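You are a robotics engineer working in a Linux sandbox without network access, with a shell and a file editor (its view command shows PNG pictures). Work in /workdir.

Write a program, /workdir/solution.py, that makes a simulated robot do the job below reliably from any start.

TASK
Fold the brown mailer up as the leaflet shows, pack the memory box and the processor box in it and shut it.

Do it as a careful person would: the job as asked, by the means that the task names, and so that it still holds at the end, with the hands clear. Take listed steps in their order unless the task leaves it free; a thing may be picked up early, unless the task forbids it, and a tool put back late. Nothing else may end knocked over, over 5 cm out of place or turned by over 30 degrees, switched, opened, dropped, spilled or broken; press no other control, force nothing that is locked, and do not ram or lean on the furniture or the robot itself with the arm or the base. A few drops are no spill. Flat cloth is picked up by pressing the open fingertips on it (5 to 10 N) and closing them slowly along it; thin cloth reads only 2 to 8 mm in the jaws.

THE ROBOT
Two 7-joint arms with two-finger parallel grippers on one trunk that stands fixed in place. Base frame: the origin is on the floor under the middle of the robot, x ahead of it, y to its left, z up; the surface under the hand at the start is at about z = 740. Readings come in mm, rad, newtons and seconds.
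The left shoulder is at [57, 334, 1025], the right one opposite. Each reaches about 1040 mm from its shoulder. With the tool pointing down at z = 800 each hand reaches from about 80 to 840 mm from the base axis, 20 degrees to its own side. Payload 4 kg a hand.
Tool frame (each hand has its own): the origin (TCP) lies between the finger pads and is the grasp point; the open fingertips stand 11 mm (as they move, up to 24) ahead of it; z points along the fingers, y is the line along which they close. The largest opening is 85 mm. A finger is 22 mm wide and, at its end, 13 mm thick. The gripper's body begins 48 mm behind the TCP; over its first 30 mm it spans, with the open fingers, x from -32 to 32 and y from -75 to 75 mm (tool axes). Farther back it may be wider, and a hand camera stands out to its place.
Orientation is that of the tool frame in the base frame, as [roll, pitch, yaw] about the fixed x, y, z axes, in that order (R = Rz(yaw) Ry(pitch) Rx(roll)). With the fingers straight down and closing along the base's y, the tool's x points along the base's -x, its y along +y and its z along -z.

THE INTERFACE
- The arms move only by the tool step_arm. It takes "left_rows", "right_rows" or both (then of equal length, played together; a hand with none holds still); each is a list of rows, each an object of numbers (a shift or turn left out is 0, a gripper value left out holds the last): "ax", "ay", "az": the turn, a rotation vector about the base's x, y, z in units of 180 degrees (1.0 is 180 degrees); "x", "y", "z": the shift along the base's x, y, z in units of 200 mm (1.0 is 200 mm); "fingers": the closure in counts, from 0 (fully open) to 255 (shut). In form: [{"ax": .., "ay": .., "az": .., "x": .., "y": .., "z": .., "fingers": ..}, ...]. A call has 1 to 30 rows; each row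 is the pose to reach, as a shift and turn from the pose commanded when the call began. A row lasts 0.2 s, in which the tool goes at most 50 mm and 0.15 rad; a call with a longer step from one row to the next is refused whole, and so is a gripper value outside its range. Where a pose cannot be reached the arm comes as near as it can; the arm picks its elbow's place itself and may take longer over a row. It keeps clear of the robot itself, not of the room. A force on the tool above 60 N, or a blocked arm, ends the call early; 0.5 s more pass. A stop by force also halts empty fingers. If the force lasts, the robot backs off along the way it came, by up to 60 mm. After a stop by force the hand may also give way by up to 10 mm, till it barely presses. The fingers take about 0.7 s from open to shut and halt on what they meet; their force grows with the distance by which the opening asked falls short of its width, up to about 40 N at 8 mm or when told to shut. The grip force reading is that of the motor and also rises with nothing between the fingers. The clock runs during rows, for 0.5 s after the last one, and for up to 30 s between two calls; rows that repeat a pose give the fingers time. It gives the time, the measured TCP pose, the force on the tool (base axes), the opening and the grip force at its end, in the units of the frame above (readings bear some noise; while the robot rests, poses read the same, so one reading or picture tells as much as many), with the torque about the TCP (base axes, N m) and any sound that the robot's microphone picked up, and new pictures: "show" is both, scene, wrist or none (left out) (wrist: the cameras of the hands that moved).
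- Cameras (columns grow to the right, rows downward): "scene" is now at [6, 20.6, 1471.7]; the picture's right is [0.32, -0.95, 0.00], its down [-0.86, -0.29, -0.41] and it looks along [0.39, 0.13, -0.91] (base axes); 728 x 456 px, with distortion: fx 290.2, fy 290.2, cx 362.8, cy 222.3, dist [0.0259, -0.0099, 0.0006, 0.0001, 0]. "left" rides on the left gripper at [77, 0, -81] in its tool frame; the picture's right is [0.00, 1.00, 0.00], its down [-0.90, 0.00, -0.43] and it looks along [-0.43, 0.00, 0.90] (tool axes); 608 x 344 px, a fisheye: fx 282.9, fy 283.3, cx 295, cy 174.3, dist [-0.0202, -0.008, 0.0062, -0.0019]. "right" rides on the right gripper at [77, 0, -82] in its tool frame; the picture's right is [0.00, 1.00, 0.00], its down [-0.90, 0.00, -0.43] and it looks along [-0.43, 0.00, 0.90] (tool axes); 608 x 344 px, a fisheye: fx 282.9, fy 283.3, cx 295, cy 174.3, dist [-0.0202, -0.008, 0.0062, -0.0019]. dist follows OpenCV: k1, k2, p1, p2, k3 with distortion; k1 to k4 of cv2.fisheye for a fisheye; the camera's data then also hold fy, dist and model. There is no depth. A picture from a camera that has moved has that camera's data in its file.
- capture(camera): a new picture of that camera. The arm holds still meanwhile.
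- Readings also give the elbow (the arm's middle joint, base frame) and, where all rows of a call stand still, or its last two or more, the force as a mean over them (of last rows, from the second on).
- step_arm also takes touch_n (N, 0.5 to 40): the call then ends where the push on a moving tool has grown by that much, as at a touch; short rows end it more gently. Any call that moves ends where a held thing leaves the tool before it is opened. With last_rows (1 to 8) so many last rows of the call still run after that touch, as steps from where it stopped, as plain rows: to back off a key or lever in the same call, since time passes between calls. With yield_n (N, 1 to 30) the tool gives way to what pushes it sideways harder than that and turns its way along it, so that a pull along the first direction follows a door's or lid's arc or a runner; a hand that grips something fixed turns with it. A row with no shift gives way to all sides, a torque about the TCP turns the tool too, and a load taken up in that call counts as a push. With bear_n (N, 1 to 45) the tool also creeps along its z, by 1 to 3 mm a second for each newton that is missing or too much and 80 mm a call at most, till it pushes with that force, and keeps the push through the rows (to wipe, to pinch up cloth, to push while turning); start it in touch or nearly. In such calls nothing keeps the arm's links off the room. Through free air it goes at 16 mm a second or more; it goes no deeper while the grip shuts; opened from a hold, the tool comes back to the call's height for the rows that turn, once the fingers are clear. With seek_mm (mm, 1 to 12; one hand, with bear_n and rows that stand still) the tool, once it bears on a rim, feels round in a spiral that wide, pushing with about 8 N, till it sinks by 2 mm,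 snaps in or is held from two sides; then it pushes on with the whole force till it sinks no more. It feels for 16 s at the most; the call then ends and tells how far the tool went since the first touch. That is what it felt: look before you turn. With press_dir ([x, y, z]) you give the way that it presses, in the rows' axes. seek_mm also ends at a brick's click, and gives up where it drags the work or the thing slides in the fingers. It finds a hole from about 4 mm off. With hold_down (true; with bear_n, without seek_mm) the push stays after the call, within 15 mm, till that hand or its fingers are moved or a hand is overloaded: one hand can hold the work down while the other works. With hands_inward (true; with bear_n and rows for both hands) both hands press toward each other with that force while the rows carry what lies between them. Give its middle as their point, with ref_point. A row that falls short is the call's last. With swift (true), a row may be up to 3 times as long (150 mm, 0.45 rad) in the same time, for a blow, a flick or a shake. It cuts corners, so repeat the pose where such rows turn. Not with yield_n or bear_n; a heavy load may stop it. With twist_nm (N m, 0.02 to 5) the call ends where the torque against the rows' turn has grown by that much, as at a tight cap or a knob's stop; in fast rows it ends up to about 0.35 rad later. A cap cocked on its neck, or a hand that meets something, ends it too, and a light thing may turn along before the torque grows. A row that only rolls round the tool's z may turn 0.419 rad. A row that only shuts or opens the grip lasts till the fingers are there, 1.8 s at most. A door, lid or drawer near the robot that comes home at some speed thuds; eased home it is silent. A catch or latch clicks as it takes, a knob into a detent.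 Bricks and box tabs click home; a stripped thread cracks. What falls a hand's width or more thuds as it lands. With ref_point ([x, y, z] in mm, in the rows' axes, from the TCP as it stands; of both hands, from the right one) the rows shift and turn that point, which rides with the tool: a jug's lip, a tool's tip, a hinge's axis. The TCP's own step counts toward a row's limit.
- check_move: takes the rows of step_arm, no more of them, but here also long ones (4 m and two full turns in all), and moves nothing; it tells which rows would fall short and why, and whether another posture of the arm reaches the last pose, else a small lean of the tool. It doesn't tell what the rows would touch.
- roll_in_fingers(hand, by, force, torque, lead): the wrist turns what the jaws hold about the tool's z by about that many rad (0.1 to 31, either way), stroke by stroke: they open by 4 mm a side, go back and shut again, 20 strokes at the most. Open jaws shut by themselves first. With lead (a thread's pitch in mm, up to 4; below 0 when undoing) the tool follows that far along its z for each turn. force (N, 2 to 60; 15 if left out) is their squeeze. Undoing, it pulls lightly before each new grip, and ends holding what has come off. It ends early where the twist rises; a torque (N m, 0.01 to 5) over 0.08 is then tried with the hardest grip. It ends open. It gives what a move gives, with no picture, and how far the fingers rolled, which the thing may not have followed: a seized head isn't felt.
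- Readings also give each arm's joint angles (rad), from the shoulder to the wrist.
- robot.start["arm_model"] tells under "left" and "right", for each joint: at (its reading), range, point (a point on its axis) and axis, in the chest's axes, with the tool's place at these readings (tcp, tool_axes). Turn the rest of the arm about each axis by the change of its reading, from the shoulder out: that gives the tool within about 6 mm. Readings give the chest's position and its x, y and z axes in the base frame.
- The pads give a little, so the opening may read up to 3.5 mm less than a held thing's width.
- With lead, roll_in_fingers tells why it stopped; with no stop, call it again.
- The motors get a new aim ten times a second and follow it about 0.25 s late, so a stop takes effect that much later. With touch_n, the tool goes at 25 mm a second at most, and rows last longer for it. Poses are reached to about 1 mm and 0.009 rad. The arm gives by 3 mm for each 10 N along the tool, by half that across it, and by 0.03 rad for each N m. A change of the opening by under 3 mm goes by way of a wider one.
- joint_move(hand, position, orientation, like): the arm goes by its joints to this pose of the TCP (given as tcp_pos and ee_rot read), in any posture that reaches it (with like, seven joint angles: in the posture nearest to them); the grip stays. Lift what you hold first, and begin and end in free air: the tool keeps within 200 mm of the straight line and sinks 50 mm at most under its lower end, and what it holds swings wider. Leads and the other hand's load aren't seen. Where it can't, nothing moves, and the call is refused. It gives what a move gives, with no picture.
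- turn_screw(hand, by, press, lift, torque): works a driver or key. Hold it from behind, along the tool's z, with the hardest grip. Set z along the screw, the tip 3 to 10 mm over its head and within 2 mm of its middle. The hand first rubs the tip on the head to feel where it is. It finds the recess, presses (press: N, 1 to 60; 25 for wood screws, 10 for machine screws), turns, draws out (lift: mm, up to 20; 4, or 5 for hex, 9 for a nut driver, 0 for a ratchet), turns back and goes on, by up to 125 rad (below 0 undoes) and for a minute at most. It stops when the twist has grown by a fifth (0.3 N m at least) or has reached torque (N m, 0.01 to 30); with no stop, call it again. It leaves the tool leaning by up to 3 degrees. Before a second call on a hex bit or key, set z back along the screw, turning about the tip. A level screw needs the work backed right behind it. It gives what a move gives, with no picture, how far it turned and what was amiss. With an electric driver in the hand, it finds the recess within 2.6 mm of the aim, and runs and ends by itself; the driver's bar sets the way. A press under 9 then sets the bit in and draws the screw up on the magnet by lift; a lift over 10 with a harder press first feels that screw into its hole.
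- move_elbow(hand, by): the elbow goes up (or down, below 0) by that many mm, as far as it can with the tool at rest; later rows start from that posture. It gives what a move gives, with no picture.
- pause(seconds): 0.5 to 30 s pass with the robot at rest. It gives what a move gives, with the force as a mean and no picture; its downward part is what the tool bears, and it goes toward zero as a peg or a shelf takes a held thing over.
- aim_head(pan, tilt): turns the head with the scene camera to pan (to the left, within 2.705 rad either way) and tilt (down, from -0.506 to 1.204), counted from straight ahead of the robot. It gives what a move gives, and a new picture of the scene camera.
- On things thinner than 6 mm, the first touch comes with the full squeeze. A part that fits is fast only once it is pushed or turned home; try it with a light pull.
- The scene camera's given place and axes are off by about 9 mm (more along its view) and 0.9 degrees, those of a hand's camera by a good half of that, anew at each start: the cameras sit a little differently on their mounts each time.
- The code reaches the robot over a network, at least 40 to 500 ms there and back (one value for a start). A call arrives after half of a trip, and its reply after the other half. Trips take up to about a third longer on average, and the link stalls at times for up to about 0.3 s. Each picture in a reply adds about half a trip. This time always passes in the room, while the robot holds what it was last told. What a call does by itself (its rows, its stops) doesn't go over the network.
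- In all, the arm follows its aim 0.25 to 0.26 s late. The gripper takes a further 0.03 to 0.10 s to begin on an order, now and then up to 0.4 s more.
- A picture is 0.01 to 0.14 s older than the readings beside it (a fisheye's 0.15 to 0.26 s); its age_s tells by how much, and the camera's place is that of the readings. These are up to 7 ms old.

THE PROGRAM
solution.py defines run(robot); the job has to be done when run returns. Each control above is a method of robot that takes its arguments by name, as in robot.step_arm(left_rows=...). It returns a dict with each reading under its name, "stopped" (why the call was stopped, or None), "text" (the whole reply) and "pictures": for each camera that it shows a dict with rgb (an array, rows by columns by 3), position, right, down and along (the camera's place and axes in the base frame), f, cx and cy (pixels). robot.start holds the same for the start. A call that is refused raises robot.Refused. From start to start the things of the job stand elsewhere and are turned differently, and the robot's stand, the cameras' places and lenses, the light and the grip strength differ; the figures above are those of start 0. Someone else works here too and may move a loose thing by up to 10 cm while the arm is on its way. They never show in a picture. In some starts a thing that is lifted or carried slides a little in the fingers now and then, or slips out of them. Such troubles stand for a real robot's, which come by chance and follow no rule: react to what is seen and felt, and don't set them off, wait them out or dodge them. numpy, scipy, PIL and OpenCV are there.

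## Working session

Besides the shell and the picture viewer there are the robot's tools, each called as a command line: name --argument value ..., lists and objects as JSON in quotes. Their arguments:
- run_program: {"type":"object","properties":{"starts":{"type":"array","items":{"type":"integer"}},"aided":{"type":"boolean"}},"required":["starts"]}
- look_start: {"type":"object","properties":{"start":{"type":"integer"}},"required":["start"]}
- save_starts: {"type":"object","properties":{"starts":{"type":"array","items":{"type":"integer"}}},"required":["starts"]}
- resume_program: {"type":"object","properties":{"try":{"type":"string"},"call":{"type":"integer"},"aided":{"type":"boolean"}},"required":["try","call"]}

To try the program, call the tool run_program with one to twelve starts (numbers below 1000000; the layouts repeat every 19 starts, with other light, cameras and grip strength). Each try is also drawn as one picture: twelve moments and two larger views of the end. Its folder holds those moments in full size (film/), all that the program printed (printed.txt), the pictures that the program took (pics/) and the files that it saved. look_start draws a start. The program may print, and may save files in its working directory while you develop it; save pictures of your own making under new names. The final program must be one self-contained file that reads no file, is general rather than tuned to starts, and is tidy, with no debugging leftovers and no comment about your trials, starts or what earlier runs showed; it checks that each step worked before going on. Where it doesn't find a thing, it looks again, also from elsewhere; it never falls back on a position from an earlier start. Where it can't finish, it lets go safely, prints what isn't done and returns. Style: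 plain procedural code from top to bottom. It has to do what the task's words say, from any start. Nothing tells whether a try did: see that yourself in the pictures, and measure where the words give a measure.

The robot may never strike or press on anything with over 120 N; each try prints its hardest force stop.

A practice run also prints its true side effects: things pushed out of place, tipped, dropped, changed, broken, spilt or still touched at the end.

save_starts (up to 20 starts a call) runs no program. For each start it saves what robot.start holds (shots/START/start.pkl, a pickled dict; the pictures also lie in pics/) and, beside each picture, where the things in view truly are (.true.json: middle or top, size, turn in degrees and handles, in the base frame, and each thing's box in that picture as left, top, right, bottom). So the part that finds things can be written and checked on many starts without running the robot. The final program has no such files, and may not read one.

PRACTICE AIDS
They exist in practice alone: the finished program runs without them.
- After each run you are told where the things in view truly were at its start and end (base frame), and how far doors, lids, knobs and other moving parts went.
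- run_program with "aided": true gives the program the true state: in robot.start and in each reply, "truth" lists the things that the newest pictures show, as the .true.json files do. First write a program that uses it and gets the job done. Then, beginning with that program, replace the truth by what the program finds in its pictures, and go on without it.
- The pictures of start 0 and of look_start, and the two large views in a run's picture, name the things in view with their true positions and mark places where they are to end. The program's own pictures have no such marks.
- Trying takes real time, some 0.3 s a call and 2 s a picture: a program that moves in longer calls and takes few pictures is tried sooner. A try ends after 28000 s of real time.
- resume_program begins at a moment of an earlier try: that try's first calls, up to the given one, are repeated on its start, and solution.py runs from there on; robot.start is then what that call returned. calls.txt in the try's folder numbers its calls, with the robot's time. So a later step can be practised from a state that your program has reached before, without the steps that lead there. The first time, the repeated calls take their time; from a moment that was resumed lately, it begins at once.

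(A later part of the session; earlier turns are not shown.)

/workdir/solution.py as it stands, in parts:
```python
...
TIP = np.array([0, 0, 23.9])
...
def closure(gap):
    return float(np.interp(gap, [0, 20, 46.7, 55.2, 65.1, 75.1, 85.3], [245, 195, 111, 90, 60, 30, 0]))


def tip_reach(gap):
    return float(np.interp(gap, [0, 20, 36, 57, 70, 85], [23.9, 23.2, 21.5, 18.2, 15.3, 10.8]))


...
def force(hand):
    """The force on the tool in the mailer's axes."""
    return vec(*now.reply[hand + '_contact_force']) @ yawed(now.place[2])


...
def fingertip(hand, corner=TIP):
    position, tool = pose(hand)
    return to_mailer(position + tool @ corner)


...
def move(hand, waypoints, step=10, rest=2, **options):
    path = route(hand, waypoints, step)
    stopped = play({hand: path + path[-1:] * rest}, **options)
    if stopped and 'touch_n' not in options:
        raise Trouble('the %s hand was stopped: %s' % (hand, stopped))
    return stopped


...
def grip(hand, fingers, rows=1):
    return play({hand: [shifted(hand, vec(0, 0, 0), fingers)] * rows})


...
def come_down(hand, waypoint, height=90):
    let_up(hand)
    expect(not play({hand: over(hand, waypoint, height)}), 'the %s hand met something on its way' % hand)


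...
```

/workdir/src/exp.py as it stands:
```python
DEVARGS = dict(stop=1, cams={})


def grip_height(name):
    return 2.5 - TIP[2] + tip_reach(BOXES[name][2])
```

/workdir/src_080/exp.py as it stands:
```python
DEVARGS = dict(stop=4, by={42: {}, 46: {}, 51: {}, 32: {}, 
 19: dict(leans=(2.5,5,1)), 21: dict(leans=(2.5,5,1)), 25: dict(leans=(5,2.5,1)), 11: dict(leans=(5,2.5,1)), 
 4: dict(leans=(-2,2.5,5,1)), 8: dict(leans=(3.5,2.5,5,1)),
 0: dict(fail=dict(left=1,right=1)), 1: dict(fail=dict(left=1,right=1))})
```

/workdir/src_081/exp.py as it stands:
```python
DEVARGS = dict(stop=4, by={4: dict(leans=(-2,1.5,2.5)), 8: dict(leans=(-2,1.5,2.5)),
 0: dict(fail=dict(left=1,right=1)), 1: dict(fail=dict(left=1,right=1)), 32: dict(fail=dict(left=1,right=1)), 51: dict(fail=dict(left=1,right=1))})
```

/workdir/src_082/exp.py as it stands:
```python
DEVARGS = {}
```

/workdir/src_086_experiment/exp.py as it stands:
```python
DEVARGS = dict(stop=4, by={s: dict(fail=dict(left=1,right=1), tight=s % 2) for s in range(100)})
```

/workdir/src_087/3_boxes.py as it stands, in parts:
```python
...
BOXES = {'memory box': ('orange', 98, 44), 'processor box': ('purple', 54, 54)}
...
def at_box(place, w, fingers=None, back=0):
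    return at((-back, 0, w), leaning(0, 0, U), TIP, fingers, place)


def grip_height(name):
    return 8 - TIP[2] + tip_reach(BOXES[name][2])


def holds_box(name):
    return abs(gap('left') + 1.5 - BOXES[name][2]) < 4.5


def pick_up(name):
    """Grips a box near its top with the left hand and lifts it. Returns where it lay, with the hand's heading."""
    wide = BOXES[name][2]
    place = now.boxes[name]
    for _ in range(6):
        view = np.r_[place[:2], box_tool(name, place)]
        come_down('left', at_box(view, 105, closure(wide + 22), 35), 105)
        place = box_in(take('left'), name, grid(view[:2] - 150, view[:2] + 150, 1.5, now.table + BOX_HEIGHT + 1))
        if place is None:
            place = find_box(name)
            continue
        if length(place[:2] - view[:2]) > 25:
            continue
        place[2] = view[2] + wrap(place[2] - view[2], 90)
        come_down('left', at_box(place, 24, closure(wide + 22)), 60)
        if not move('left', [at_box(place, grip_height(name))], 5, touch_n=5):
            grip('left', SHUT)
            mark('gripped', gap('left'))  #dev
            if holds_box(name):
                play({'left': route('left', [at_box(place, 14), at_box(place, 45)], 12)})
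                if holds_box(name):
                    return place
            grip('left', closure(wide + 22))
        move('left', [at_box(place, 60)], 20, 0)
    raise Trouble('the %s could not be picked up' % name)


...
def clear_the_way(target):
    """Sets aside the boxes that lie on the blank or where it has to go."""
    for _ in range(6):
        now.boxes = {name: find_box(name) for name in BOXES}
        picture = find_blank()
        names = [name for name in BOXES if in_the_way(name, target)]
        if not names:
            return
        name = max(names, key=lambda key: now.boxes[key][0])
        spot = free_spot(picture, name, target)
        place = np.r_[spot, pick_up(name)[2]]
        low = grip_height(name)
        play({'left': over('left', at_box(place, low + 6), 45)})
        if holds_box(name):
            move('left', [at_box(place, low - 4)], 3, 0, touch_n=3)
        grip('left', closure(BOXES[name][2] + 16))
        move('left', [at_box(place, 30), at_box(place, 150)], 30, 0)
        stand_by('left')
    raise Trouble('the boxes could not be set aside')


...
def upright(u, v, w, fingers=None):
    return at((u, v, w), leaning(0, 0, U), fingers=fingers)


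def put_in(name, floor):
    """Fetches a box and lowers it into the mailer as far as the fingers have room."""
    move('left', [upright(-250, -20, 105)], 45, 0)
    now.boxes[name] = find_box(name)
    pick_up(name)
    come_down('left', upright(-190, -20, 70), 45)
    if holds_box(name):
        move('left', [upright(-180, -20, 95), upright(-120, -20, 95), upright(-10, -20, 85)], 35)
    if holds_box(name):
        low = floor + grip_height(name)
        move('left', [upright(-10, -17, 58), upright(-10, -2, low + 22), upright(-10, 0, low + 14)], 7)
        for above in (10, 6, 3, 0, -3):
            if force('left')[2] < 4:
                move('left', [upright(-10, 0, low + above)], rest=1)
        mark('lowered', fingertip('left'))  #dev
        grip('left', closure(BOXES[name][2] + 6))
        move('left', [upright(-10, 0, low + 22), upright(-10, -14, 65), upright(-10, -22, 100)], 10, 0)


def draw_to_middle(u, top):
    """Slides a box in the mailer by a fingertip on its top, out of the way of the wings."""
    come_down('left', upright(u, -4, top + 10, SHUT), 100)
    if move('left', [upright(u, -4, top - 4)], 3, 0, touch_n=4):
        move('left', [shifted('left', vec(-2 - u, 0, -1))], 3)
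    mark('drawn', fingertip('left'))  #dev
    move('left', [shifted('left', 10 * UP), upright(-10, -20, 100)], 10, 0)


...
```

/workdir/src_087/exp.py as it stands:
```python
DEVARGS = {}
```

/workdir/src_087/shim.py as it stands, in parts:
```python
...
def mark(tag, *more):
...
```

```bash
cd /workdir && for r in runs/088_*; do echo "== $r"; grep -E "gripped" -A4 $r/log.txt | tr -s ' ' | cut -c1-130; done; echo "DEVARGS = dict(stop=1, cams={})" > src/exp.py; bash dev/b.sh && echo built
```

```text
== runs/088_start14
## [33] gripped 54.7 L[ 0.9 -0.7 2.6] 
[34] 85.3 step_arm L tip[ -53.6 -183. 45.2] F[0.6 0.2 0.1] g55 
[35] 87.8 step_arm L tip[ -53.4 -383.1 4.9] F[-0.5 -0.7 -1. ] g55 
[36] 89.1 step_arm L tip[ -54.1 -384.6 -1.8] F[-0.5 -0.1 0.6] g55 stopped in row 4 (left hand): TOUCH
[37] 90.1 step_arm L tip[ -54.1 -384.6 -1.9] F[-0.4 -1. 0.1] g70 
--
## [47] gripped 44.3 
[48] 108.3 step_arm L tip[ 193.3 -179.1 45. ] F[ 0.1 0.6 -0.7] g44 
[49] 111.5 step_arm L tip[ -16.3 -493.2 4.3] F[-0.2 -0.5 2.4] g44 
[50] 112.5 step_arm L tip[ -16.2 -493.1 4.3] F[0.2 0.2 1. ] g44 stopped in row 2 (left hand): TOUCH
[51] 113.7 step_arm L tip[ -16.2 -493.1 4.3] F[ 0.9 -0.2 0.2] g60 
== runs/088_start3
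## [33] gripped 54.2 
[34] 68.5 step_arm L tip[ 80.5 -245.9 44.5] F[ 0.4 0.1 -1.3] g54 
[35] 70.8 step_arm L tip[ -76.2 -309.2 3.4] F[-0.2 0.3 -1.2] g54 
[36] 72.4 step_arm L tip[ -75.6 -308.2 -3.4] F[-0.6 0.5 0.1] g54 stopped in row 4 (left hand): TOUCH
[37] 73.5 step_arm L tip[ -75.6 -308.2 -3.5] F[ 0.4 -0.5 0.1] g70 
--
## [47] gripped 43.9 
[48] 96.4 step_arm L tip[ 173. -181.2 44.8] F[0.4 0.1 0.3] g44 
[49] 99.5 step_arm L tip[ -46.7 -425.1 5. ] F[ 1.2 -0.3 1. ] g44 
[50] 100.7 step_arm L tip[ -46.5 -425.2 5. ] F[-0.4 0.4 1.9] g44 stopped in row 2 (left hand): TOUCH
[51] 101.9 step_arm L tip[ -46.5 -425.2 5. ] F[ 0.4 -0.2 -0.8] g60 
== runs/088_start46
## [33] gripped 54.0 
[34] 69.9 step_arm L tip[-252. 19.8 45.3] F[ 0.1 -0.2 -0.7] g54 
[35] 71.9 step_arm L tip[-302.2 31.9 3. ] F[ 0.1 0.2 -0.7] g54 
[36] 73.7 step_arm L tip[-302.1 33.3 -2.8] F[0.6 0.5 0.1] g54 stopped in row 4 (left hand): TOUCH
[37] 74.9 step_arm L tip[-302.1 33.3 -2.8] F[-0.6 -0.7 0.2] g70 
--
## [47] gripped 44.0 
[48] 98.6 step_arm L tip[-262.4 -86.3 45.5] F[-0.5 0.5 -0.8] g44 
[49] 100.5 step_arm L tip[-289.9 -95.1 5.7] F[-1. -0.4 -0.8] g44 
[50] 102.0 step_arm L tip[-290. -94.8 -0.8] F[ 0.7 0.8 -0.4] g44 stopped in row 4 (left hand): TOUCH
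[51] 103.3 step_arm L tip[-290. -94.8 -0.7] F[0.2 0.3 0.1] g60 
== runs/088_start86
## [33] gripped 54.5 
[34] 69.5 step_arm L tip[ 10.7 -217.2 45.7] F[ 0.5 0.7 -0.7] g54 
[35] 71.6 step_arm L tip[ -90.6 -291.1 3.2] F[ 0.3 -1. -1.1] g54 
[36] 73.1 step_arm L tip[ -90.6 -290.5 -2.1] F[-0.2 -0.4 0.2] g54 stopped in row 4 (left hand): TOUCH
[37] 74.4 step_arm L tip[ -90.7 -290.5 -2. ] F[0.2 0.3 0.5] g71 
--
## [47] gripped 43.9 
[48] 93.4 step_arm L tip[ 148. -220. 45.7] F[-0.6 0.3 -0.4] g44 
[49] 96.3 step_arm L tip[ -66.3 -408.8 6.2] F[0.1 0.6 0.2] g44 
[50] 97.9 step_arm L tip[ -66.7 -408.6 -0.7] F[-0.2 -1. 0.1] g44 stopped in row 4 (left hand): TOUCH
[51] 99.0 step_arm L tip[ -66.8 -408.6 -0.7] F[-0.2 0.4 0.1] g60 
built
```

run_program --starts '[86,46,3,14]' --aided true

```text
start 86: the program ran to its end; ended at 153 s after 79 calls; force stops 0; side effects: none; picture: runs/089_start86/film.png
truly, at the start (base frame, mm): brown mailer middle [455.0, -89.0, 741.0], turned 176.0 degrees; memory box middle [321.0, 141.0, 748.0], turned -135.0 degrees; brown mailer inside top [454.0, -93.0, 742.0], turned 176.0 degrees; processor box middle [457.0, 129.0, 748.0], turned -18.0 degrees; key switch middle [439.0, 274.0, 756.0], turned -90.0 degrees; key switch middle [439.0, 316.0, 756.0], turned -90.0 degrees; key switch middle [395.0, 274.0, 756.0], turned -90.0 degrees; key switch middle [395.0, 316.0, 756.0], turned -90.0 degrees; key switch middle [351.0, 274.0, 756.0], turned -90.0 degrees; switch holder middle [373.0, 295.0, 747.0], turned -90.0 degrees; key switch middle [351.0, 316.0, 756.0], turned -90.0 degrees; rubber stamp middle [635.0, 115.0, 779.0], turned -100.0 degrees; small knob middle [483.0, 402.0, 748.0], turned -90.0 degrees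; key switch middle [307.0, 274.0, 756.0], turned -90.0 degrees; brown mailer lid middle [444.0, -245.0, 741.0], turned to -0.0 degrees (shut 90.0, open 0.0); brown mailer left lid wing middle [542.0, -253.0, 741.0], turned to 0.0 degrees (shut 90.0, open 0.0)
truly, at the end (base frame, mm): brown mailer middle [356.0, -124.0, 741.0], turned -93.0 degrees; memory box middle [546.0, 275.0, 748.0], turned -136.0 degrees; brown mailer inside top [360.0, -125.0, 742.0], turned -93.0 degrees; processor box middle [479.0, 172.0, 748.0], turned -17.0 degrees; key switch middle [351.0, 274.0, 756.0], turned -90.0 degrees; key switch middle [395.0, 274.0, 756.0], turned -90.0 degrees; key switch middle [307.0, 274.0, 756.0], turned -90.0 degrees; brown mailer right inner wall middle [348.0, -298.0, 741.0], turned to 0.1 degrees (shut 90.0, open 0.0); brown mailer left inner wall middle [365.0, 49.0, 741.0], turned to 0.1 degrees (shut 90.0, open 0.0); key switch middle [439.0, 274.0, 756.0], turned -90.0 degrees; switch holder middle [373.0, 295.0, 747.0], turned -90.0 degrees; key switch middle [351.0, 316.0, 756.0], turned -90.0 degrees; brown mailer right wall top middle [349.0, -269.0, 741.0], turned to -0.1 degrees (shut 90.0, open 0.0); brown mailer left wall top middle [363.0, 20.0, 741.0], turned to -0.1 degrees (shut 90.0, open 0.0); key switch middle [395.0, 316.0, 756.0], turned -90.0 degrees; key switch middle [307.0, 316.0, 756.0], turned -90.0 degrees
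truly, parts that move: brown mailer lid turns from 90 (shut) to 0 (open) degrees: -0 at the start, -0 to -0 on the way, 0 at the end; brown mailer left lid wing turns from 90 (shut) to 0 (open) degrees: 0 at the start, 0 to 0.1 on the way, 0.1 at the end; brown mailer tuck flap turns from 90 (shut) to 0 (open) degrees: -0 at the start, -0 to -0 on the way, 0 at the end; brown mailer front wall turns from 90 (shut) to 0 (open) degrees: 0 at the start, -0.2 to 0.1 on the way, 0.1 at the end; brown mailer back wall turns from 90 (shut) to 0 (open) degrees: -0 at the start, -0 to 0.1 on the way, 0.1 at the end; brown mailer right outer wall turns from 90 (shut) to 0 (open) degrees: -0 at the start, -0 to -0 on the way, -0 at the end; brown mailer left outer wall turns from 90 (shut) to 0 (open) degrees: -0 at the start, -0 to -0 on the way, -0 at the end; brown mailer right front ear turns from 90 (shut) to 0 (open) degrees: -0 at the start, -0 to 0.4 on the way, 0.4 at the end
The mailer is folded, packed and shut.

start 46: the program ran to its end; ended at 133 s after 68 calls; force stops 0; side effects: none; picture: runs/089_start46/film.png
truly, at the start (base frame, mm): brown mailer middle [446.0, -120.0, 741.0], turned -99.0 degrees; memory box middle [403.0, 151.0, 748.0], turned -76.0 degrees; brown mailer inside top [450.0, -121.0, 742.0], turned -99.0 degrees; processor box middle [508.0, 126.0, 748.0], turned -171.0 degrees; brown mailer right wall top middle [423.0, -263.0, 741.0], turned to -0.0 degrees (shut 90.0, open 0.0); brown mailer right inner wall middle [419.0, -292.0, 741.0], turned to -0.0 degrees (shut 90.0, open 0.0); brown mailer right back ear middle [506.0, -237.0, 741.0], turned to 0.0 degrees (shut 90.0, open 0.0); brown mailer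 right outer wall middle [428.0, -233.0, 741.0], turned to -0.0 degrees (shut 90.0, open 0.0); brown mailer right lid wing middle [587.0, -242.0, 741.0], turned to 0.0 degrees (shut 90.0, open 0.0); key switch middle [445.0, 324.0, 756.0], turned -90.0 degrees; key switch middle [401.0, 324.0, 756.0], turned -90.0 degrees; brown mailer right front ear middle [353.0, -212.0, 741.0], turned to -0.0 degrees (shut 90.0, open 0.0); key switch middle [489.0, 324.0, 756.0], turned -90.0 degrees; key switch middle [357.0, 324.0, 756.0], turned -90.0 degrees; brown mailer back wall middle [524.0, -133.0, 741.0], turned to -0.0 degrees (shut 90.0, open 0.0); brown mailer left inner wall middle [474.0, 51.0, 741.0], turned to -0.0 degrees (shut 90.0, open 0.0)
truly, at the end (base frame, mm): brown mailer middle [406.0, -123.0, 741.0], turned -92.0 degrees; memory box middle [400.0, 179.0, 748.0], turned -76.0 degrees; brown mailer inside top [410.0, -123.0, 742.0], turned -92.0 degrees; processor box middle [528.0, 172.0, 748.0], turned -172.0 degrees; brown mailer right inner wall middle [399.0, -297.0, 741.0], turned to 0.2 degrees (shut 90.0, open 0.0); brown mailer left inner wall middle [413.0, 51.0, 741.0], turned to 0.1 degrees (shut 90.0, open 0.0); brown mailer right wall top middle [400.0, -267.0, 741.0], turned to -0.1 degrees (shut 90.0, open 0.0); brown mailer left wall top middle [412.0, 21.0, 741.0], turned to -0.1 degrees (shut 90.0, open 0.0); key switch middle [401.0, 324.0, 756.0], turned -90.0 degrees; key switch middle [445.0, 324.0, 756.0], turned -90.0 degrees; key switch middle [357.0, 324.0, 756.0], turned -90.0 degrees; key switch middle [489.0, 324.0, 756.0], turned -90.0 degrees; brown mailer right outer wall middle [401.0, -237.0, 741.0], turned to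 -0.0 degrees (shut 90.0, open 0.0); brown mailer left outer wall middle [411.0, -9.0, 741.0], turned to -0.0 degrees (shut 90.0, open 0.0); switch holder middle [423.0, 345.0, 747.0], turned -90.0 degrees; brown mailer left front ear middle [333.0, -14.0, 741.0], turned to 0.0 degrees (shut 90.0, open 0.0)
truly, parts that move: brown mailer right wall top turns from 90 (shut) to 0 (open) degrees: -0 at the start, -0.2 to -0 on the way, -0.1 at the end; brown mailer right inner wall turns from 90 (shut) to 0 (open) degrees: -0 at the start, -0 to 0.2 on the way, 0.2 at the end; brown mailer right back ear turns from 90 (shut) to 0 (open) degrees: 0 at the start, 0 to 0 on the way, 0 at the end; brown mailer right outer wall turns from 90 (shut) to 0 (open) degrees: -0 at the start, -0 to -0 on the way, -0 at the end; brown mailer right lid wing turns from 90 (shut) to 0 (open) degrees: 0 at the start, 0 to 0 on the way, 0 at the end; brown mailer right front ear turns from 90 (shut) to 0 (open) degrees: -0 at the start, -0 to -0 on the way, 0 at the end; brown mailer back wall turns from 90 (shut) to 0 (open) degrees: -0 at the start, -0 to -0 on the way, 0 at the end; brown mailer left inner wall turns from 90 (shut) to 0 (open) degrees: -0 at the start, -0 to 0.3 on the way, 0.1 at the end
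The mailer is folded, packed and shut.

start 3: the program ran to its end; ended at 184 s after 96 calls; force stops 0; side effects: none; picture: runs/089_start3/film.png
truly, at the start (base frame, mm): brown mailer middle [448.0, -145.0, 741.0], turned 166.0 degrees; memory box middle [324.0, 71.0, 748.0], turned 5.0 degrees; brown mailer inside top [447.0, -149.0, 742.0], turned 166.0 degrees; processor box middle [430.0, 112.0, 748.0], turned 155.0 degrees; key switch middle [489.0, 274.0, 756.0], turned -90.0 degrees; key switch middle [445.0, 274.0, 756.0], turned -90.0 degrees; brown mailer left back ear middle [532.0, -246.0, 741.0], turned to 0.0 degrees (shut 90.0, open 0.0); key switch middle [489.0, 316.0, 756.0], turned -90.0 degrees; brown mailer back wall middle [429.0, -222.0, 741.0], turned to -0.0 degrees (shut 90.0, open 0.0); key switch middle [401.0, 274.0, 756.0], turned -90.0 degrees; brown mailer left lid wing middle [505.0, -323.0, 741.0], turned to 0.0 degrees (shut 90.0, open 0.0); key switch middle [445.0, 316.0, 756.0], turned -90.0 degrees; brown mailer lid middle [410.0, -297.0, 741.0], turned to -0.0 degrees (shut 90.0, open 0.0); switch holder middle [423.0, 295.0, 747.0], turned -90.0 degrees; brown mailer left outer wall middle [559.0, -173.0, 741.0], turned to -0.0 degrees (shut 90.0, open 0.0); rubber stamp middle [685.0, 115.0, 779.0], turned -100.0 degrees
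truly, at the end (base frame, mm): brown mailer middle [393.0, -124.0, 741.0], turned -93.0 degrees; memory box middle [596.0, 260.0, 748.0], turned 6.0 degrees; brown mailer inside top [397.0, -125.0, 742.0], turned -93.0 degrees; processor box middle [584.0, 145.0, 748.0], turned 154.0 degrees; key switch middle [401.0, 274.0, 756.0], turned -90.0 degrees; key switch middle [357.0, 274.0, 756.0], turned -90.0 degrees; key switch middle [445.0, 274.0, 756.0], turned -90.0 degrees; brown mailer right inner wall middle [386.0, -298.0, 741.0], turned to 0.1 degrees (shut 90.0, open 0.0); brown mailer left inner wall middle [401.0, 49.0, 741.0], turned to 0.2 degrees (shut 90.0, open 0.0); switch holder middle [423.0, 295.0, 747.0], turned -90.0 degrees; key switch middle [489.0, 274.0, 756.0], turned -90.0 degrees; brown mailer right wall top middle [387.0, -268.0, 741.0], turned to -0.1 degrees (shut 90.0, open 0.0); key switch middle [401.0, 316.0, 756.0], turned -90.0 degrees; brown mailer left wall top middle [400.0, 20.0, 741.0], turned to -0.2 degrees (shut 90.0, open 0.0); key switch middle [357.0, 316.0, 756.0], turned -90.0 degrees; key switch middle [445.0, 316.0, 756.0], turned -90.0 degrees
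truly, parts that move: brown mailer left back ear turns from 90 (shut) to 0 (open) degrees: 0 at the start, 0 to 0.5 on the way, 0.5 at the end; brown mailer back wall turns from 90 (shut) to 0 (open) degrees: -0 at the start, -0.1 to -0 on the way, -0 at the end; brown mailer left lid wing turns from 90 (shut) to 0 (open) degrees: 0 at the start, 0 to 0.5 on the way, 0.5 at the end; brown mailer lid turns from 90 (shut) to 0 (open) degrees: -0 at the start, -0 to 0.1 on the way, 0.1 at the end; brown mailer left outer wall turns from 90 (shut) to 0 (open) degrees: -0 at the start, -0.1 to -0 on the way, -0 at the end; brown mailer tuck flap turns from 90 (shut) to 0 (open) degrees: -0 at the start, -0 to 0.3 on the way, 0.3 at the end; brown mailer right lid wing turns from 90 (shut) to 0 (open) degrees: 0 at the start, 0 to 0.4 on the way, 0.4 at the end; brown mailer front wall turns from 90 (shut) to 0 (open) degrees: 0 at the start, -0.2 to 0.1 on the way, 0.1 at the end
The mailer is folded, packed and shut.

start 14: the program ran to its end; ended at 169 s after 83 calls; force stops 0; side effects: none; picture: runs/089_start14/film.png
truly, at the start (base frame, mm): brown mailer middle [419.0, -226.0, 741.0], turned 167.0 degrees; memory box middle [270.0, -8.0, 748.0], turned -85.0 degrees; brown mailer inside top [418.0, -230.0, 742.0], turned 167.0 degrees; processor box middle [511.0, -61.0, 748.0], turned 59.0 degrees; large knob middle [483.0, 468.0, 748.0], turned -90.0 degrees; brown mailer left lid wing middle [481.0, -402.0, 741.0], turned to 0.0 degrees (shut 90.0, open 0.0); small knob middle [483.0, 410.0, 748.0], turned -90.0 degrees; brown mailer left back ear middle [505.0, -325.0, 741.0], turned to 0.0 degrees (shut 90.0, open 0.0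); brown mailer lid middle [385.0, -380.0, 741.0], turned to -0.0 degrees (shut 90.0, open 0.0); brown mailer back wall middle [402.0, -304.0, 741.0], turned to -0.0 degrees (shut 90.0, open 0.0); small knob middle [483.0, 352.0, 748.0], turned -90.0 degrees; brown mailer tuck flap middle [369.0, -453.0, 741.0], turned to -0.0 degrees (shut 90.0, open 0.0); brown mailer left outer wall middle [530.0, -251.0, 741.0], turned to -0.0 degrees (shut 90.0, open 0.0); brown mailer left wall top middle [560.0, -258.0, 741.0], turned to -0.0 degrees (shut 90.0, open 0.0); keypad case middle [348.0, 410.0, 757.0], turned -90.0 degrees; leaflet middle [737.0, 410.0, 873.0], turned -90.0 degrees
truly, at the end (base frame, mm): brown mailer middle [353.0, -123.0, 741.0], turned -91.0 degrees; memory box middle [546.0, 250.0, 748.0], turned -82.0 degrees; brown mailer inside top [357.0, -123.0, 742.0], turned -91.0 degrees; processor box middle [558.0, 136.0, 748.0], turned 60.0 degrees; key switch middle [307.0, 224.0, 756.0], turned -90.0 degrees; key switch middle [395.0, 224.0, 756.0], turned -90.0 degrees; switch holder middle [373.0, 245.0, 747.0], turned -90.0 degrees; key switch middle [351.0, 266.0, 756.0], turned -90.0 degrees; key switch middle [307.0, 266.0, 756.0], turned -90.0 degrees; brown mailer left inner wall middle [356.0, 51.0, 741.0], turned to 0.1 degrees (shut 90.0, open 0.0); key switch middle [439.0, 224.0, 756.0], turned -90.0 degrees; brown mailer right inner wall middle [351.0, -297.0, 741.0], turned to 0.2 degrees (shut 90.0, open 0.0); brown mailer left wall top middle [355.0, 21.0, 741.0], turned to -0.1 degrees (shut 90.0, open 0.0); key switch middle [439.0, 266.0, 756.0], turned -90.0 degrees; brown mailer right wall top middle [351.0, -268.0, 741.0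], turned to -0.2 degrees (shut 90.0, open 0.0); brown mailer left outer wall middle [355.0, -9.0, 741.0], turned to 0.0 degrees (shut 90.0, open 0.0)
truly, parts that move: brown mailer left lid wing turns from 90 (shut) to 0 (open) degrees: 0 at the start, 0 to 0.2 on the way, 0.2 at the end; brown mailer left back ear turns from 90 (shut) to 0 (open) degrees: 0 at the start, 0 to 0.2 on the way, 0.2 at the end; brown mailer lid turns from 90 (shut) to 0 (open) degrees: -0 at the start, -0.1 to 0.1 on the way, 0.1 at the end; brown mailer back wall turns from 90 (shut) to 0 (open) degrees: -0 at the start, -0 to -0 on the way, -0 at the end; brown mailer tuck flap turns from 90 (shut) to 0 (open) degrees: -0 at the start, -0 to 0.1 on the way, 0 at the end; brown mailer left outer wall turns from 90 (shut) to 0 (open) degrees: -0 at the start, -0.1 to -0 on the way, 0 at the end; brown mailer left wall top turns from 90 (shut) to 0 (open) degrees: -0 at the start, -0.3 to -0 on the way, -0.1 at the end; brown mailer right lid wing turns from 90 (shut) to 0 (open) degrees: 0 at the start, 0 to 0.3 on the way, 0.3 at the end
The mailer is folded, packed and shut.
```

```bash
cd /workdir && cp final_087.py solution.py; for r in runs/089_*; do echo "== $r"; grep -E "gripped|left the tool|thud|TOUCH" $r/log.txt | tr -s ' ' | cut -c1-130; done
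```

```text
== runs/089_start14
[6] 35.0 step_arm R tip[-1.5 0.2 1.9] F[-0.1 -0. 0.8] g0 stopped in row 8 (right hand): TOUCH
## [33] gripped 54.6 
[36] 89.4 step_arm L tip[ -54.2 -384.7 3.5] F[-0.5 -0.3 0.1] g55 stopped in row 4 (left hand): TOUCH
[46] 104.3 step_arm L tip[ 194.7 -180.1 9.9] F[-0.3 0. 1.1] g66 stopped in row 5 (left hand): TOUCH
## [54] gripped 44.2 
[57] 121.8 step_arm L tip[ -16.2 -494.8 5.9] F[ 0.5 -0.5 1.2] g44 stopped in row 4 (left hand): TOUCH
== runs/089_start3
[6] 15.3 step_arm R tip[0.5 0.6 1.8] F[0.2 1.2 1. ] g0 stopped in row 8 (right hand): TOUCH
## [33] gripped 54.2 
[34] 69.9 step_arm L tip[ 78. -246.9 44.5] F[-0.7 -0.3 -0.7] g0 stopped in row 4 (left hand): the held thing left the tool; the co
## [42] gripped 54.2 
[45] 86.6 step_arm L tip[ -62.1 -313.2 2.2] F[-0.5 -0.8 0.2] g54 stopped in row 3 (left hand): TOUCH
## [56] gripped 43.9 
[59] 114.8 step_arm L tip[ -45.3 -427.9 5.7] F[ 0.8 -0.2 0.2] g44 stopped in row 4 (left hand): TOUCH
== runs/089_start46
[6] 14.7 step_arm R tip[-1.1 -0.4 2. ] F[ 1.3 -0.2 0.7] g0 stopped in row 8 (right hand): TOUCH
## [33] gripped 54.0 
[36] 73.9 step_arm L tip[-302.4 33. 3.5] F[-0.1 -0.1 0. ] g54 stopped in row 4 (left hand): TOUCH
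## [47] gripped 44.0 L[-0.6 0.2 2.7] 
[50] 101.8 step_arm L tip[-289.9 -95. 5.4] F[ 0.5 -0. -1. ] g44 stopped in row 4 (left hand): TOUCH
== runs/089_start86
[6] 15.2 step_arm R tip[ 0.6 -0.5 2.1] F[ 0.3 -0.7 0.6] g0 stopped in row 8 (right hand): TOUCH
## [33] gripped 54.5 
[36] 74.0 step_arm L tip[ -6.8 -261.1 3.5] F[-0.1 -0.6 0. ] g54 stopped in row 4 (left hand): TOUCH
## [47] gripped 44.3 
[50] 97.6 step_arm L tip[ -67.9 -368.3 5.3] F[-0.8 1.2 -0.3] g44 stopped in row 4 (left hand): TOUCH
```

```bash
cd /workdir && for r in $(ls -d runs/08[012]_start*); do if grep -q "STAGE 5" $r/log.txt; then echo -n "${r#runs/}: "; sed -n '/STAGE 3/,/STAGE 5/p' $r/log.txt | grep -oE "lowered \[[^]]*\] (L\[[^]]*\])?| F=[0-9]+" | tr -s ' ' | uniq | tr '\n' ' '; echo; fi; done | cut -c1-220 | head -30; sed -n '/STAGE 3/,/STAGE 5/p' runs/084_start65/log.txt | grep -B6 lowered | tr -s ' ' | cut -c1-110;  sed -n '/STAGE 3/,/STAGE 5/p' runs/084_start69/log.txt | grep -B7 lowered | tr -s ' ' | cut -c1-110
```

```text
080_start0: 
080_start1: 
080_start11: 
080_start19: 
080_start21: 
080_start25: 
080_start32: 
080_start4: 
080_start42: 
080_start46: 
080_start51: 
080_start8: 
[261] 558.8 step_arm L tip[-304.9 -37.7 47.4] F[ 0.3 -0.5 -0.3] g44 
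[262] 561.0 step_arm L tip[-190.9 -20.7 72.6] F[ 1.2 0.2 -0.1] g44 
[263] 563.4 step_arm L tip[ -9. -20.8 82.3] F[-0.3 -0. -1. ] g44 
[264] 566.6 step_arm L tip[-10.5 -0.9 23.9] F[ 0.4 -4.2 3.5] g44 
[265] 567.6 step_arm L tip[-10.2 -1.8 20. ] F[ 0.2 -3.6 3.7] g44 
[266] 568.6 step_arm L tip[-9.9 -1.7 19. ] F[-0.9 -5.7 8.9] g44 
## [266] lowered [-9.9 -1.7 19. ] L[-0.9 -5.7 8.9] R[ 0.8 1.8 34.6] 
--
[286] 596.6 step_arm L tip[-345.1 160.5 44.9] F[-0.2 0.3 -0.5] g54 
[287] 599.4 step_arm L tip[-189.4 -21.4 67.7] F[ 0.1 0.4 -1.1] g54 
[288] 601.8 step_arm L tip[ -9.7 -20.5 86.2] F[-0.2 0.3 -1.6] g54 
[289] 604.8 step_arm L tip[-9.8 1. 36.5] F[-0.8 -2.4 2.8] g54 
[290] 605.8 step_arm L tip[-9.7 0.7 32.6] F[ 1.2 -2.9 2.5] g54 
[291] 606.8 step_arm L tip[-9.5 0.3 29.9] F[ 0.1 -3.3 4.2] g54 
## [291] lowered [-9.5 0.3 29.9] L[ 0.1 -3.3 4.2] R[ 0.7 0.5 34.4] 
[287] 703.6 step_arm L tip[-189.1 -19.2 68.3] F[ 0. -0.2 0. ] g44 
[288] 706.2 step_arm L tip[ -9. -19.8 85.4] F[ 1.1 0.8 -0.8] g44 
[289] 709.6 step_arm L tip[-9.7 -1.7 21.7] F[-0.3 -4.1 2.9] g44 
[290] 710.9 step_arm L tip[-9.8 -2.6 17.6] F[ 0.4 -4.7 3. ] g44 
[291] 712.1 step_arm L tip[-9.7 -2.9 15.2] F[-1.1 -4.8 3.1] g44 
[292] 713.3 step_arm L tip[-9.6 -3.2 12.3] F[ 1.1 -5. 2.1] g44 
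[293] 714.5 step_arm L tip[-9.3 -2.8 11.3] F[ 1.6 -5.8 5.2] g44 
## [293] lowered [-9.3 -2.8 11.3] L[ 1.6 -5.8 5.2] R[ 0.5 -0.6 34.8] 
--
[311] 742.9 step_arm L tip[-382.3 99.9 44. ] F[-0.5 -0.4 -0.2] g54 
[312] 746.0 step_arm L tip[-191.5 -18.1 70. ] F[-0.3 0.8 0. ] g54 
[313] 748.6 step_arm L tip[ -8.9 -20.2 85.9] F[-0.3 0.2 -1. ] g54 
[314] 751.7 step_arm L tip[-10.2 -1.4 35.9] F[ 0.2 -1.9 2.8] g54 
[315] 752.9 step_arm L tip[-9.5 -0.3 32.8] F[ 0.1 -2.9 2.9] g54 
[316] 754.1 step_arm L tip[-9.2 -0.6 29.9] F[-0.2 -2.7 3.6] g54 
[317] 755.4 step_arm L tip[-9.3 -0.5 27.6] F[ 0.6 -2.9 4.5] g54 
## [317] lowered [-9.3 -0.5 27.6] L[ 0.6 -2.9 4.5] R[ 0.7 1.3 33.6] 
```

```bash
cd /workdir && echo "DEVARGS = {}" > src/exp.py && python3 - <<'E'
p='src/3_boxes.py'
s=open(p).read()
def sub(a,b):
    global s
    assert s.count(a)==1,(a,s.count(a))
    s=s.replace(a,b)
sub("return 8 - TIP[2] + tip_reach(BOXES[name][2])","return 4 - TIP[2] + tip_reach(BOXES[name][2])")
sub('''def pick_up(name):
    """Grips a box near its top with the left hand and lifts it.''','''def lost(name):
    if holds_box(name):
        return False
    print('The %s slipped out of the fingers.' % name)
    return True


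def pick_up(name):
    """Grips a box with the left hand and lifts it.''')
sub('''                if holds_box(name):
                    return place
''','''                if not lost(name):
                    return place
''')
sub('''at_box(place, low + 6), 45)})
        if holds_box(name):
''','''at_box(place, low + 14), 45)})
        if not lost(name):
''')
a=s.index("    come_down('left', upright(-190, -20, 70), 45)")
b=s.index("def draw_to_middle")
s=s[:a]+'''    come_down('left', upright(-190, -20, 70), 45)
    if lost(name):
        return
    move('left', [upright(-180, -20, 95), upright(-120, -20, 95), upright(-10, -20, 85)], 35)
    if lost(name):
        return
    low = floor + grip_height(name)
    move('left', [upright(-10, -17, 58), upright(-10, -2, low + 26), upright(-10, 0, low + 18)], 7)
    for above in (14, 10, 7, 4, 1, -2):
        if force('left')[2] < 5.5:
            move('left', [upright(-10, 0, low + above)], rest=1)
    mark('lowered', fingertip('left'))  #dev
    grip('left', closure(BOXES[name][2] + 6))
    move('left', [upright(-10, 0, low + 26), upright(-10, -14, 65), upright(-10, -22, 100)], 10, 0)


'''+s[b:]
open(p,'w').write(s)
E
bash dev/final.sh; diff final_087.py solution.py; cp solution.py final_090.py; cp -r src src_090
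```

```text
648c648
<     return 8 - TIP[2] + tip_reach(BOXES[name][2])
---
>     return 4 - TIP[2] + tip_reach(BOXES[name][2])
654a655,661
> def lost(name):
>     if holds_box(name):
>         return False
>     print('The %s slipped out of the fingers.' % name)
>     return True
> 
> 
656c663
<     """Grips a box near its top with the left hand and lifts it. Returns where it lay, with the hand's heading."""
---
>     """Grips a box with the left hand and lifts it. Returns where it lay, with the hand's heading."""
674c681
<                 if holds_box(name):
---
>                 if not lost(name):
721,722c728,729
<         play({'left': over('left', at_box(place, low + 6), 45)})
<         if holds_box(name):
---
>         play({'left': over('left', at_box(place, low + 14), 45)})
>         if not lost(name):
751,760c758,769
<     if holds_box(name):
<         move('left', [upright(-180, -20, 95), upright(-120, -20, 95), upright(-10, -20, 85)], 35)
<     if holds_box(name):
<         low = floor + grip_height(name)
<         move('left', [upright(-10, -17, 58), upright(-10, -2, low + 22), upright(-10, 0, low + 14)], 7)
<         for above in (10, 6, 3, 0, -3):
<             if force('left')[2] < 4:
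<                 move('left', [upright(-10, 0, low + above)], rest=1)
<         grip('left', closure(BOXES[name][2] + 6))
<         move('left', [upright(-10, 0, low + 22), upright(-10, -14, 65), upright(-10, -22, 100)], 10, 0)
---
>     if lost(name):
>         return
>     move('left', [upright(-180, -20, 95), upright(-120, -20, 95), upright(-10, -20, 85)], 35)
>     if lost(name):
>         return
>     low = floor + grip_height(name)
>     move('left', [upright(-10, -17, 58), upright(-10, -2, low + 26), upright(-10, 0, low + 18)], 7)
>     for above in (14, 10, 7, 4, 1, -2):
>         if force('left')[2] < 5.5:
>             move('left', [upright(-10, 0, low + above)], rest=1)
>     grip('left', closure(BOXES[name][2] + 6))
>     move('left', [upright(-10, 0, low + 26), upright(-10, -14, 65), upright(-10, -22, 100)], 10, 0)
```

run_program --starts '[88,89,90,91,92,93,94,95,96,97,98,99]'

```text
start 88: the program ran to its end; ended at 814 s after 338 calls; force stops 0; side effects: none; picture: runs/090_start88/film.png
truly, at the start (base frame, mm): brown mailer middle [556.0, 42.0, 741.0], turned 146.0 degrees; memory box middle [464.0, 270.0, 748.0], turned -144.0 degrees; brown mailer inside top [554.0, 39.0, 742.0], turned 146.0 degrees; processor box middle [616.0, 245.0, 748.0], turned 124.0 degrees; brown mailer lid middle [469.0, -88.0, 741.0], turned to -0.0 degrees (shut 90.0, open 0.0); brown mailer back wall middle [512.0, -24.0, 741.0], turned to -0.0 degrees (shut 90.0, open 0.0); brown mailer right lid wing middle [386.0, -35.0, 741.0], turned to 0.0 degrees (shut 90.0, open 0.0); brown mailer tuck flap middle [427.0, -150.0, 741.0], turned to -0.0 degrees (shut 90.0, open 0.0); brown mailer right back ear middle [425.0, 37.0, 741.0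], turned to 0.0 degrees (shut 90.0, open 0.0); brown mailer left lid wing middle [550.0, -144.0, 741.0], turned to 0.0 degrees (shut 90.0, open 0.0); brown mailer left back ear middle [601.0, -81.0, 741.0], turned to 0.0 degrees (shut 90.0, open 0.0); brown mailer right outer wall middle [461.0, 106.0, 741.0], turned to -0.0 degrees (shut 90.0, open 0.0); brown mailer right wall top middle [436.0, 122.0, 741.0], turned to -0.0 degrees (shut 90.0, open 0.0); brown mailer left outer wall middle [651.0, -21.0, 741.0], turned to -0.0 degrees (shut 90.0, open 0.0); brown mailer right inner wall middle [411.0, 139.0, 741.0], turned to -0.0 degrees (shut 90.0, open 0.0); brown mailer left wall top middle [676.0, -38.0, 741.0], turned to -0.0 degrees (shut 90.0, open 0.0)
truly, at the end (base frame, mm): brown mailer left wall top middle [471.0, -54.0, 797.0], turned to 94.9 degrees (shut 90.0, open 0.0); brown mailer left outer wall middle [471.0, -52.0, 769.0], turned to 89.5 degrees (shut 90.0, open 0.0); brown mailer left lid wing middle [470.0, -61.0, 774.0], turned to 90.8 degrees (shut 90.0, open 0.0); brown mailer left inner wall middle [470.0, -57.0, 769.0], turned to 84.3 degrees (shut 90.0, open 0.0); brown mailer lid middle [467.0, -138.0, 795.0], turned to 91.0 degrees (shut 90.0, open 0.0); brown mailer back wall middle [518.0, -140.0, 769.0], turned to 91.4 degrees (shut 90.0, open 0.0); brown mailer front wall middle [415.0, -136.0, 769.0], turned to 87.1 degrees (shut 90.0, open 0.0); brown mailer right wall top middle [464.0, -222.0, 797.0], turned to 95.8 degrees (shut 90.0, open 0.0); brown mailer right outer wall middle [464.0, -224.0, 769.0], turned to 89.6 degrees (shut 90.0, open 0.0); brown mailer right inner wall middle [464.0, -219.0, 769.0], turned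 to 83.4 degrees (shut 90.0, open 0.0); rubber stamp middle [735.0, 265.0, 779.0], turned -100.0 degrees; key switch middle [495.0, 424.0, 756.0], turned -90.0 degrees; key switch middle [451.0, 424.0, 756.0], turned -90.0 degrees; key switch middle [539.0, 424.0, 756.0], turned -90.0 degrees; leaflet middle [871.0, 2.0, 873.0], turned -88.0 degrees; key switch middle [407.0, 424.0, 756.0], turned -90.0 degrees
truly, parts that move: brown mailer lid turns from 90 (shut) to 0 (open) degrees: -0 at the start, -13.1 to 91 on the way, 91 at the end; brown mailer back wall turns from 90 (shut) to 0 (open) degrees: -0 at the start, -0.1 to 147.9 on the way, 91.4 at the end; brown mailer right lid wing turns from 90 (shut) to 0 (open) degrees: 0 at the start, 0 to 168.3 on the way, 92.6 at the end; brown mailer tuck flap turns from 90 (shut) to 0 (open) degrees: -0 at the start, -74.4 to 109.9 on the way, 88.5 at the end; brown mailer right back ear turns from 90 (shut) to 0 (open) degrees: 0 at the start, -1.2 to 144.2 on the way, 90.6 at the end; brown mailer left lid wing turns from 90 (shut) to 0 (open) degrees: 0 at the start, -1.4 to 166.5 on the way, 90.8 at the end; brown mailer left back ear turns from 90 (shut) to 0 (open) degrees: 0 at the start, -15 to 148.2 on the way, 89.5 at the end; brown mailer right outer wall turns from 90 (shut) to 0 (open) degrees: -0 at the start, -0.2 to 90.5 on the way, 89.6 at the end
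The mailer is folded, packed and shut.

start 89: the program ran to its end; ended at 794 s after 364 calls; force stops 0; side effects: none; picture: runs/090_start89/film.png
truly, at the start (base frame, mm): brown mailer middle [406.0, -89.0, 741.0], turned -58.0 degrees; memory box middle [374.0, 217.0, 748.0], turned -75.0 degrees; brown mailer inside top [410.0, -87.0, 742.0], turned -58.0 degrees; processor box middle [492.0, 137.0, 750.0], turned 166.0 degrees; rubber stamp middle [635.0, 265.0, 779.0], turned -100.0 degrees; key switch middle [439.0, 424.0, 756.0], turned -90.0 degrees; tape dispenser middle [770.0, 310.0, 776.0], turned -170.0 degrees; key switch middle [395.0, 424.0, 756.0], turned -90.0 degrees; key switch middle [439.0, 466.0, 756.0], turned -90.0 degrees; brown mailer left lid wing middle [488.0, 78.0, 741.0], turned to -0.0 degrees (shut 90.0, open 0.0); key switch middle [395.0, 466.0, 756.0], turned -90.0 degrees; key switch middle [351.0, 424.0, 756.0], turned -90.0 degrees; brown mailer tuck flap middle [602.0, 34.0, 741.0], turned to 0.0 degrees (shut 90.0, open 0.0); switch holder middle [373.0, 445.0, 747.0], turned -90.0 degrees; brown mailer right outer wall middle [467.0, -186.0, 741.0], turned to -0.0 degrees (shut 90.0, open 0.0); brown mailer right front ear middle [397.0, -220.0, 741.0], turned to -0.0 degrees (shut 90.0, open 0.0)
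truly, at the end (base frame, mm): brown mailer left wall top middle [404.0, -55.0, 797.0], turned to 94.9 degrees (shut 90.0, open 0.0); brown mailer left outer wall middle [404.0, -52.0, 769.0], turned to 89.5 degrees (shut 90.0, open 0.0); brown mailer left inner wall middle [404.0, -57.0, 769.0], turned to 84.4 degrees (shut 90.0, open 0.0); brown mailer left lid wing middle [403.0, -61.0, 774.0], turned to 91.5 degrees (shut 90.0, open 0.0); brown mailer lid middle [402.0, -138.0, 795.0], turned to 91.0 degrees (shut 90.0, open 0.0); brown mailer back wall middle [453.0, -139.0, 769.0], turned to 91.4 degrees (shut 90.0, open 0.0); brown mailer tuck flap middle [353.0, -137.0, 768.0], turned to 88.5 degrees (shut 90.0, open 0.0); brown mailer front wall middle [349.0, -137.0, 769.0], turned to 85.0 degrees (shut 90.0, open 0.0); brown mailer right wall top middle [401.0, -222.0, 797.0], turned to 95.9 degrees (shut 90.0, open 0.0); brown mailer right outer wall middle [401.0, -224.0, 769.0], turned to 89.6 degrees (shut 90.0, open 0.0); brown mailer right inner wall middle [401.0, -219.0, 769.0], turned to 83.3 degrees (shut 90.0, open 0.0); rubber stamp middle [635.0, 265.0, 779.0], turned -100.0 degrees; leaflet middle [754.0, -5.0, 873.0], turned -94.0 degrees; key switch middle [395.0, 424.0, 756.0], turned -90.0 degrees; key switch middle [439.0, 424.0, 756.0], turned -90.0 degrees; key switch middle [351.0, 424.0, 756.0], turned -90.0 degrees
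truly, parts that move: brown mailer left lid wing turns from 90 (shut) to 0 (open) degrees: -0 at the start, -1.4 to 167.8 on the way, 91.5 at the end; brown mailer tuck flap turns from 90 (shut) to 0 (open) degrees: 0 at the start, -76.5 to 110.9 on the way, 88.5 at the end; brown mailer right outer wall turns from 90 (shut) to 0 (open) degrees: -0 at the start, -0.2 to 90.6 on the way, 89.6 at the end; brown mailer right front ear turns from 90 (shut) to 0 (open) degrees: -0 at the start, -26.3 to 148.8 on the way, 89.4 at the end; brown mailer front wall turns from 90 (shut) to 0 (open) degrees: -0 at the start, -0 to 151.9 on the way, 85 at the end; brown mailer back wall turns from 90 (shut) to 0 (open) degrees: -0 at the start, -0 to 147.8 on the way, 91.4 at the end; brown mailer left outer wall turns from 90 (shut) to 0 (open) degrees: -0 at the start, -1.2 to 90.6 on the way, 89.5 at the end; brown mailer right back ear turns from 90 (shut) to 0 (open) degrees: 0 at the start, -1.2 to 144.5 on the way, 90.7 at the end
Trying again: the flap could not be raised.
The mailer is folded, packed and shut.

start 90: the program ran to its end; ended at 829 s after 372 calls; force stops 0; side effects: none; picture: runs/090_start90/film.png
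truly, at the start (base frame, mm): brown mailer middle [419.0, -227.0, 741.0], turned 167.0 degrees; memory box middle [270.0, -9.0, 748.0], turned -85.0 degrees; brown mailer inside top [418.0, -231.0, 742.0], turned 167.0 degrees; processor box middle [511.0, -61.0, 748.0], turned 59.0 degrees; brown mailer left lid wing middle [480.0, -402.0, 741.0], turned to 0.0 degrees (shut 90.0, open 0.0); brown mailer tuck flap middle [369.0, -453.0, 741.0], turned to -0.0 degrees (shut 90.0, open 0.0); brown mailer right front ear middle [333.0, -128.0, 741.0], turned to -0.0 degrees (shut 90.0, open 0.0); key switch middle [395.0, 224.0, 756.0], turned -90.0 degrees; key switch middle [351.0, 224.0, 756.0], turned -90.0 degrees; brown mailer lid middle [385.0, -380.0, 741.0], turned to -0.0 degrees (shut 90.0, open 0.0); key switch middle [439.0, 224.0, 756.0], turned -90.0 degrees; key switch middle [307.0, 224.0, 756.0], turned -90.0 degrees; stapler arm middle [759.0, -495.0, 781.0], turned to -0.0 degrees (shut 0.0, open 9.0); brown mailer front wall middle [436.0, -150.0, 741.0], turned to 0.0 degrees (shut 90.0, open 0.0); brown mailer left back ear middle [505.0, -325.0, 741.0], turned to 0.0 degrees (shut 90.0, open 0.0); stapler middle [760.0, -495.0, 756.0], turned 175.0 degrees
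truly, at the end (base frame, mm): brown mailer middle [402.0, -130.0, 741.0], turned -94.0 degrees; brown mailer left wall top middle [408.0, -47.0, 797.0], turned to 94.9 degrees (shut 90.0, open 0.0); brown mailer left outer wall middle [408.0, -45.0, 769.0], turned to 89.5 degrees (shut 90.0, open 0.0); brown mailer left lid wing middle [407.0, -53.0, 774.0], turned to 91.4 degrees (shut 90.0, open 0.0); brown mailer left inner wall middle [407.0, -50.0, 769.0], turned to 84.4 degrees (shut 90.0, open 0.0); key switch middle [395.0, 224.0, 756.0], turned -90.0 degrees; key switch middle [439.0, 224.0, 756.0], turned -90.0 degrees; brown mailer lid middle [401.0, -130.0, 795.0], turned to 91.0 degrees (shut 90.0, open 0.0); key switch middle [351.0, 224.0, 756.0], turned -90.0 degrees; brown mailer tuck flap middle [352.0, -127.0, 768.0], turned to 88.5 degrees (shut 90.0, open 0.0); brown mailer back wall middle [452.0, -134.0, 769.0], turned to 91.4 degrees (shut 90.0, open 0.0); brown mailer front wall middle [348.0, -127.0, 769.0], turned to 85.2 degrees (shut 90.0, open 0.0); switch holder middle [373.0, 245.0, 747.0], turned -90.0 degrees; key switch middle [307.0, 224.0, 756.0], turned -90.0 degrees; key switch middle [395.0, 266.0, 756.0], turned -90.0 degrees; key switch middle [439.0, 266.0, 756.0], turned -90.0 degrees
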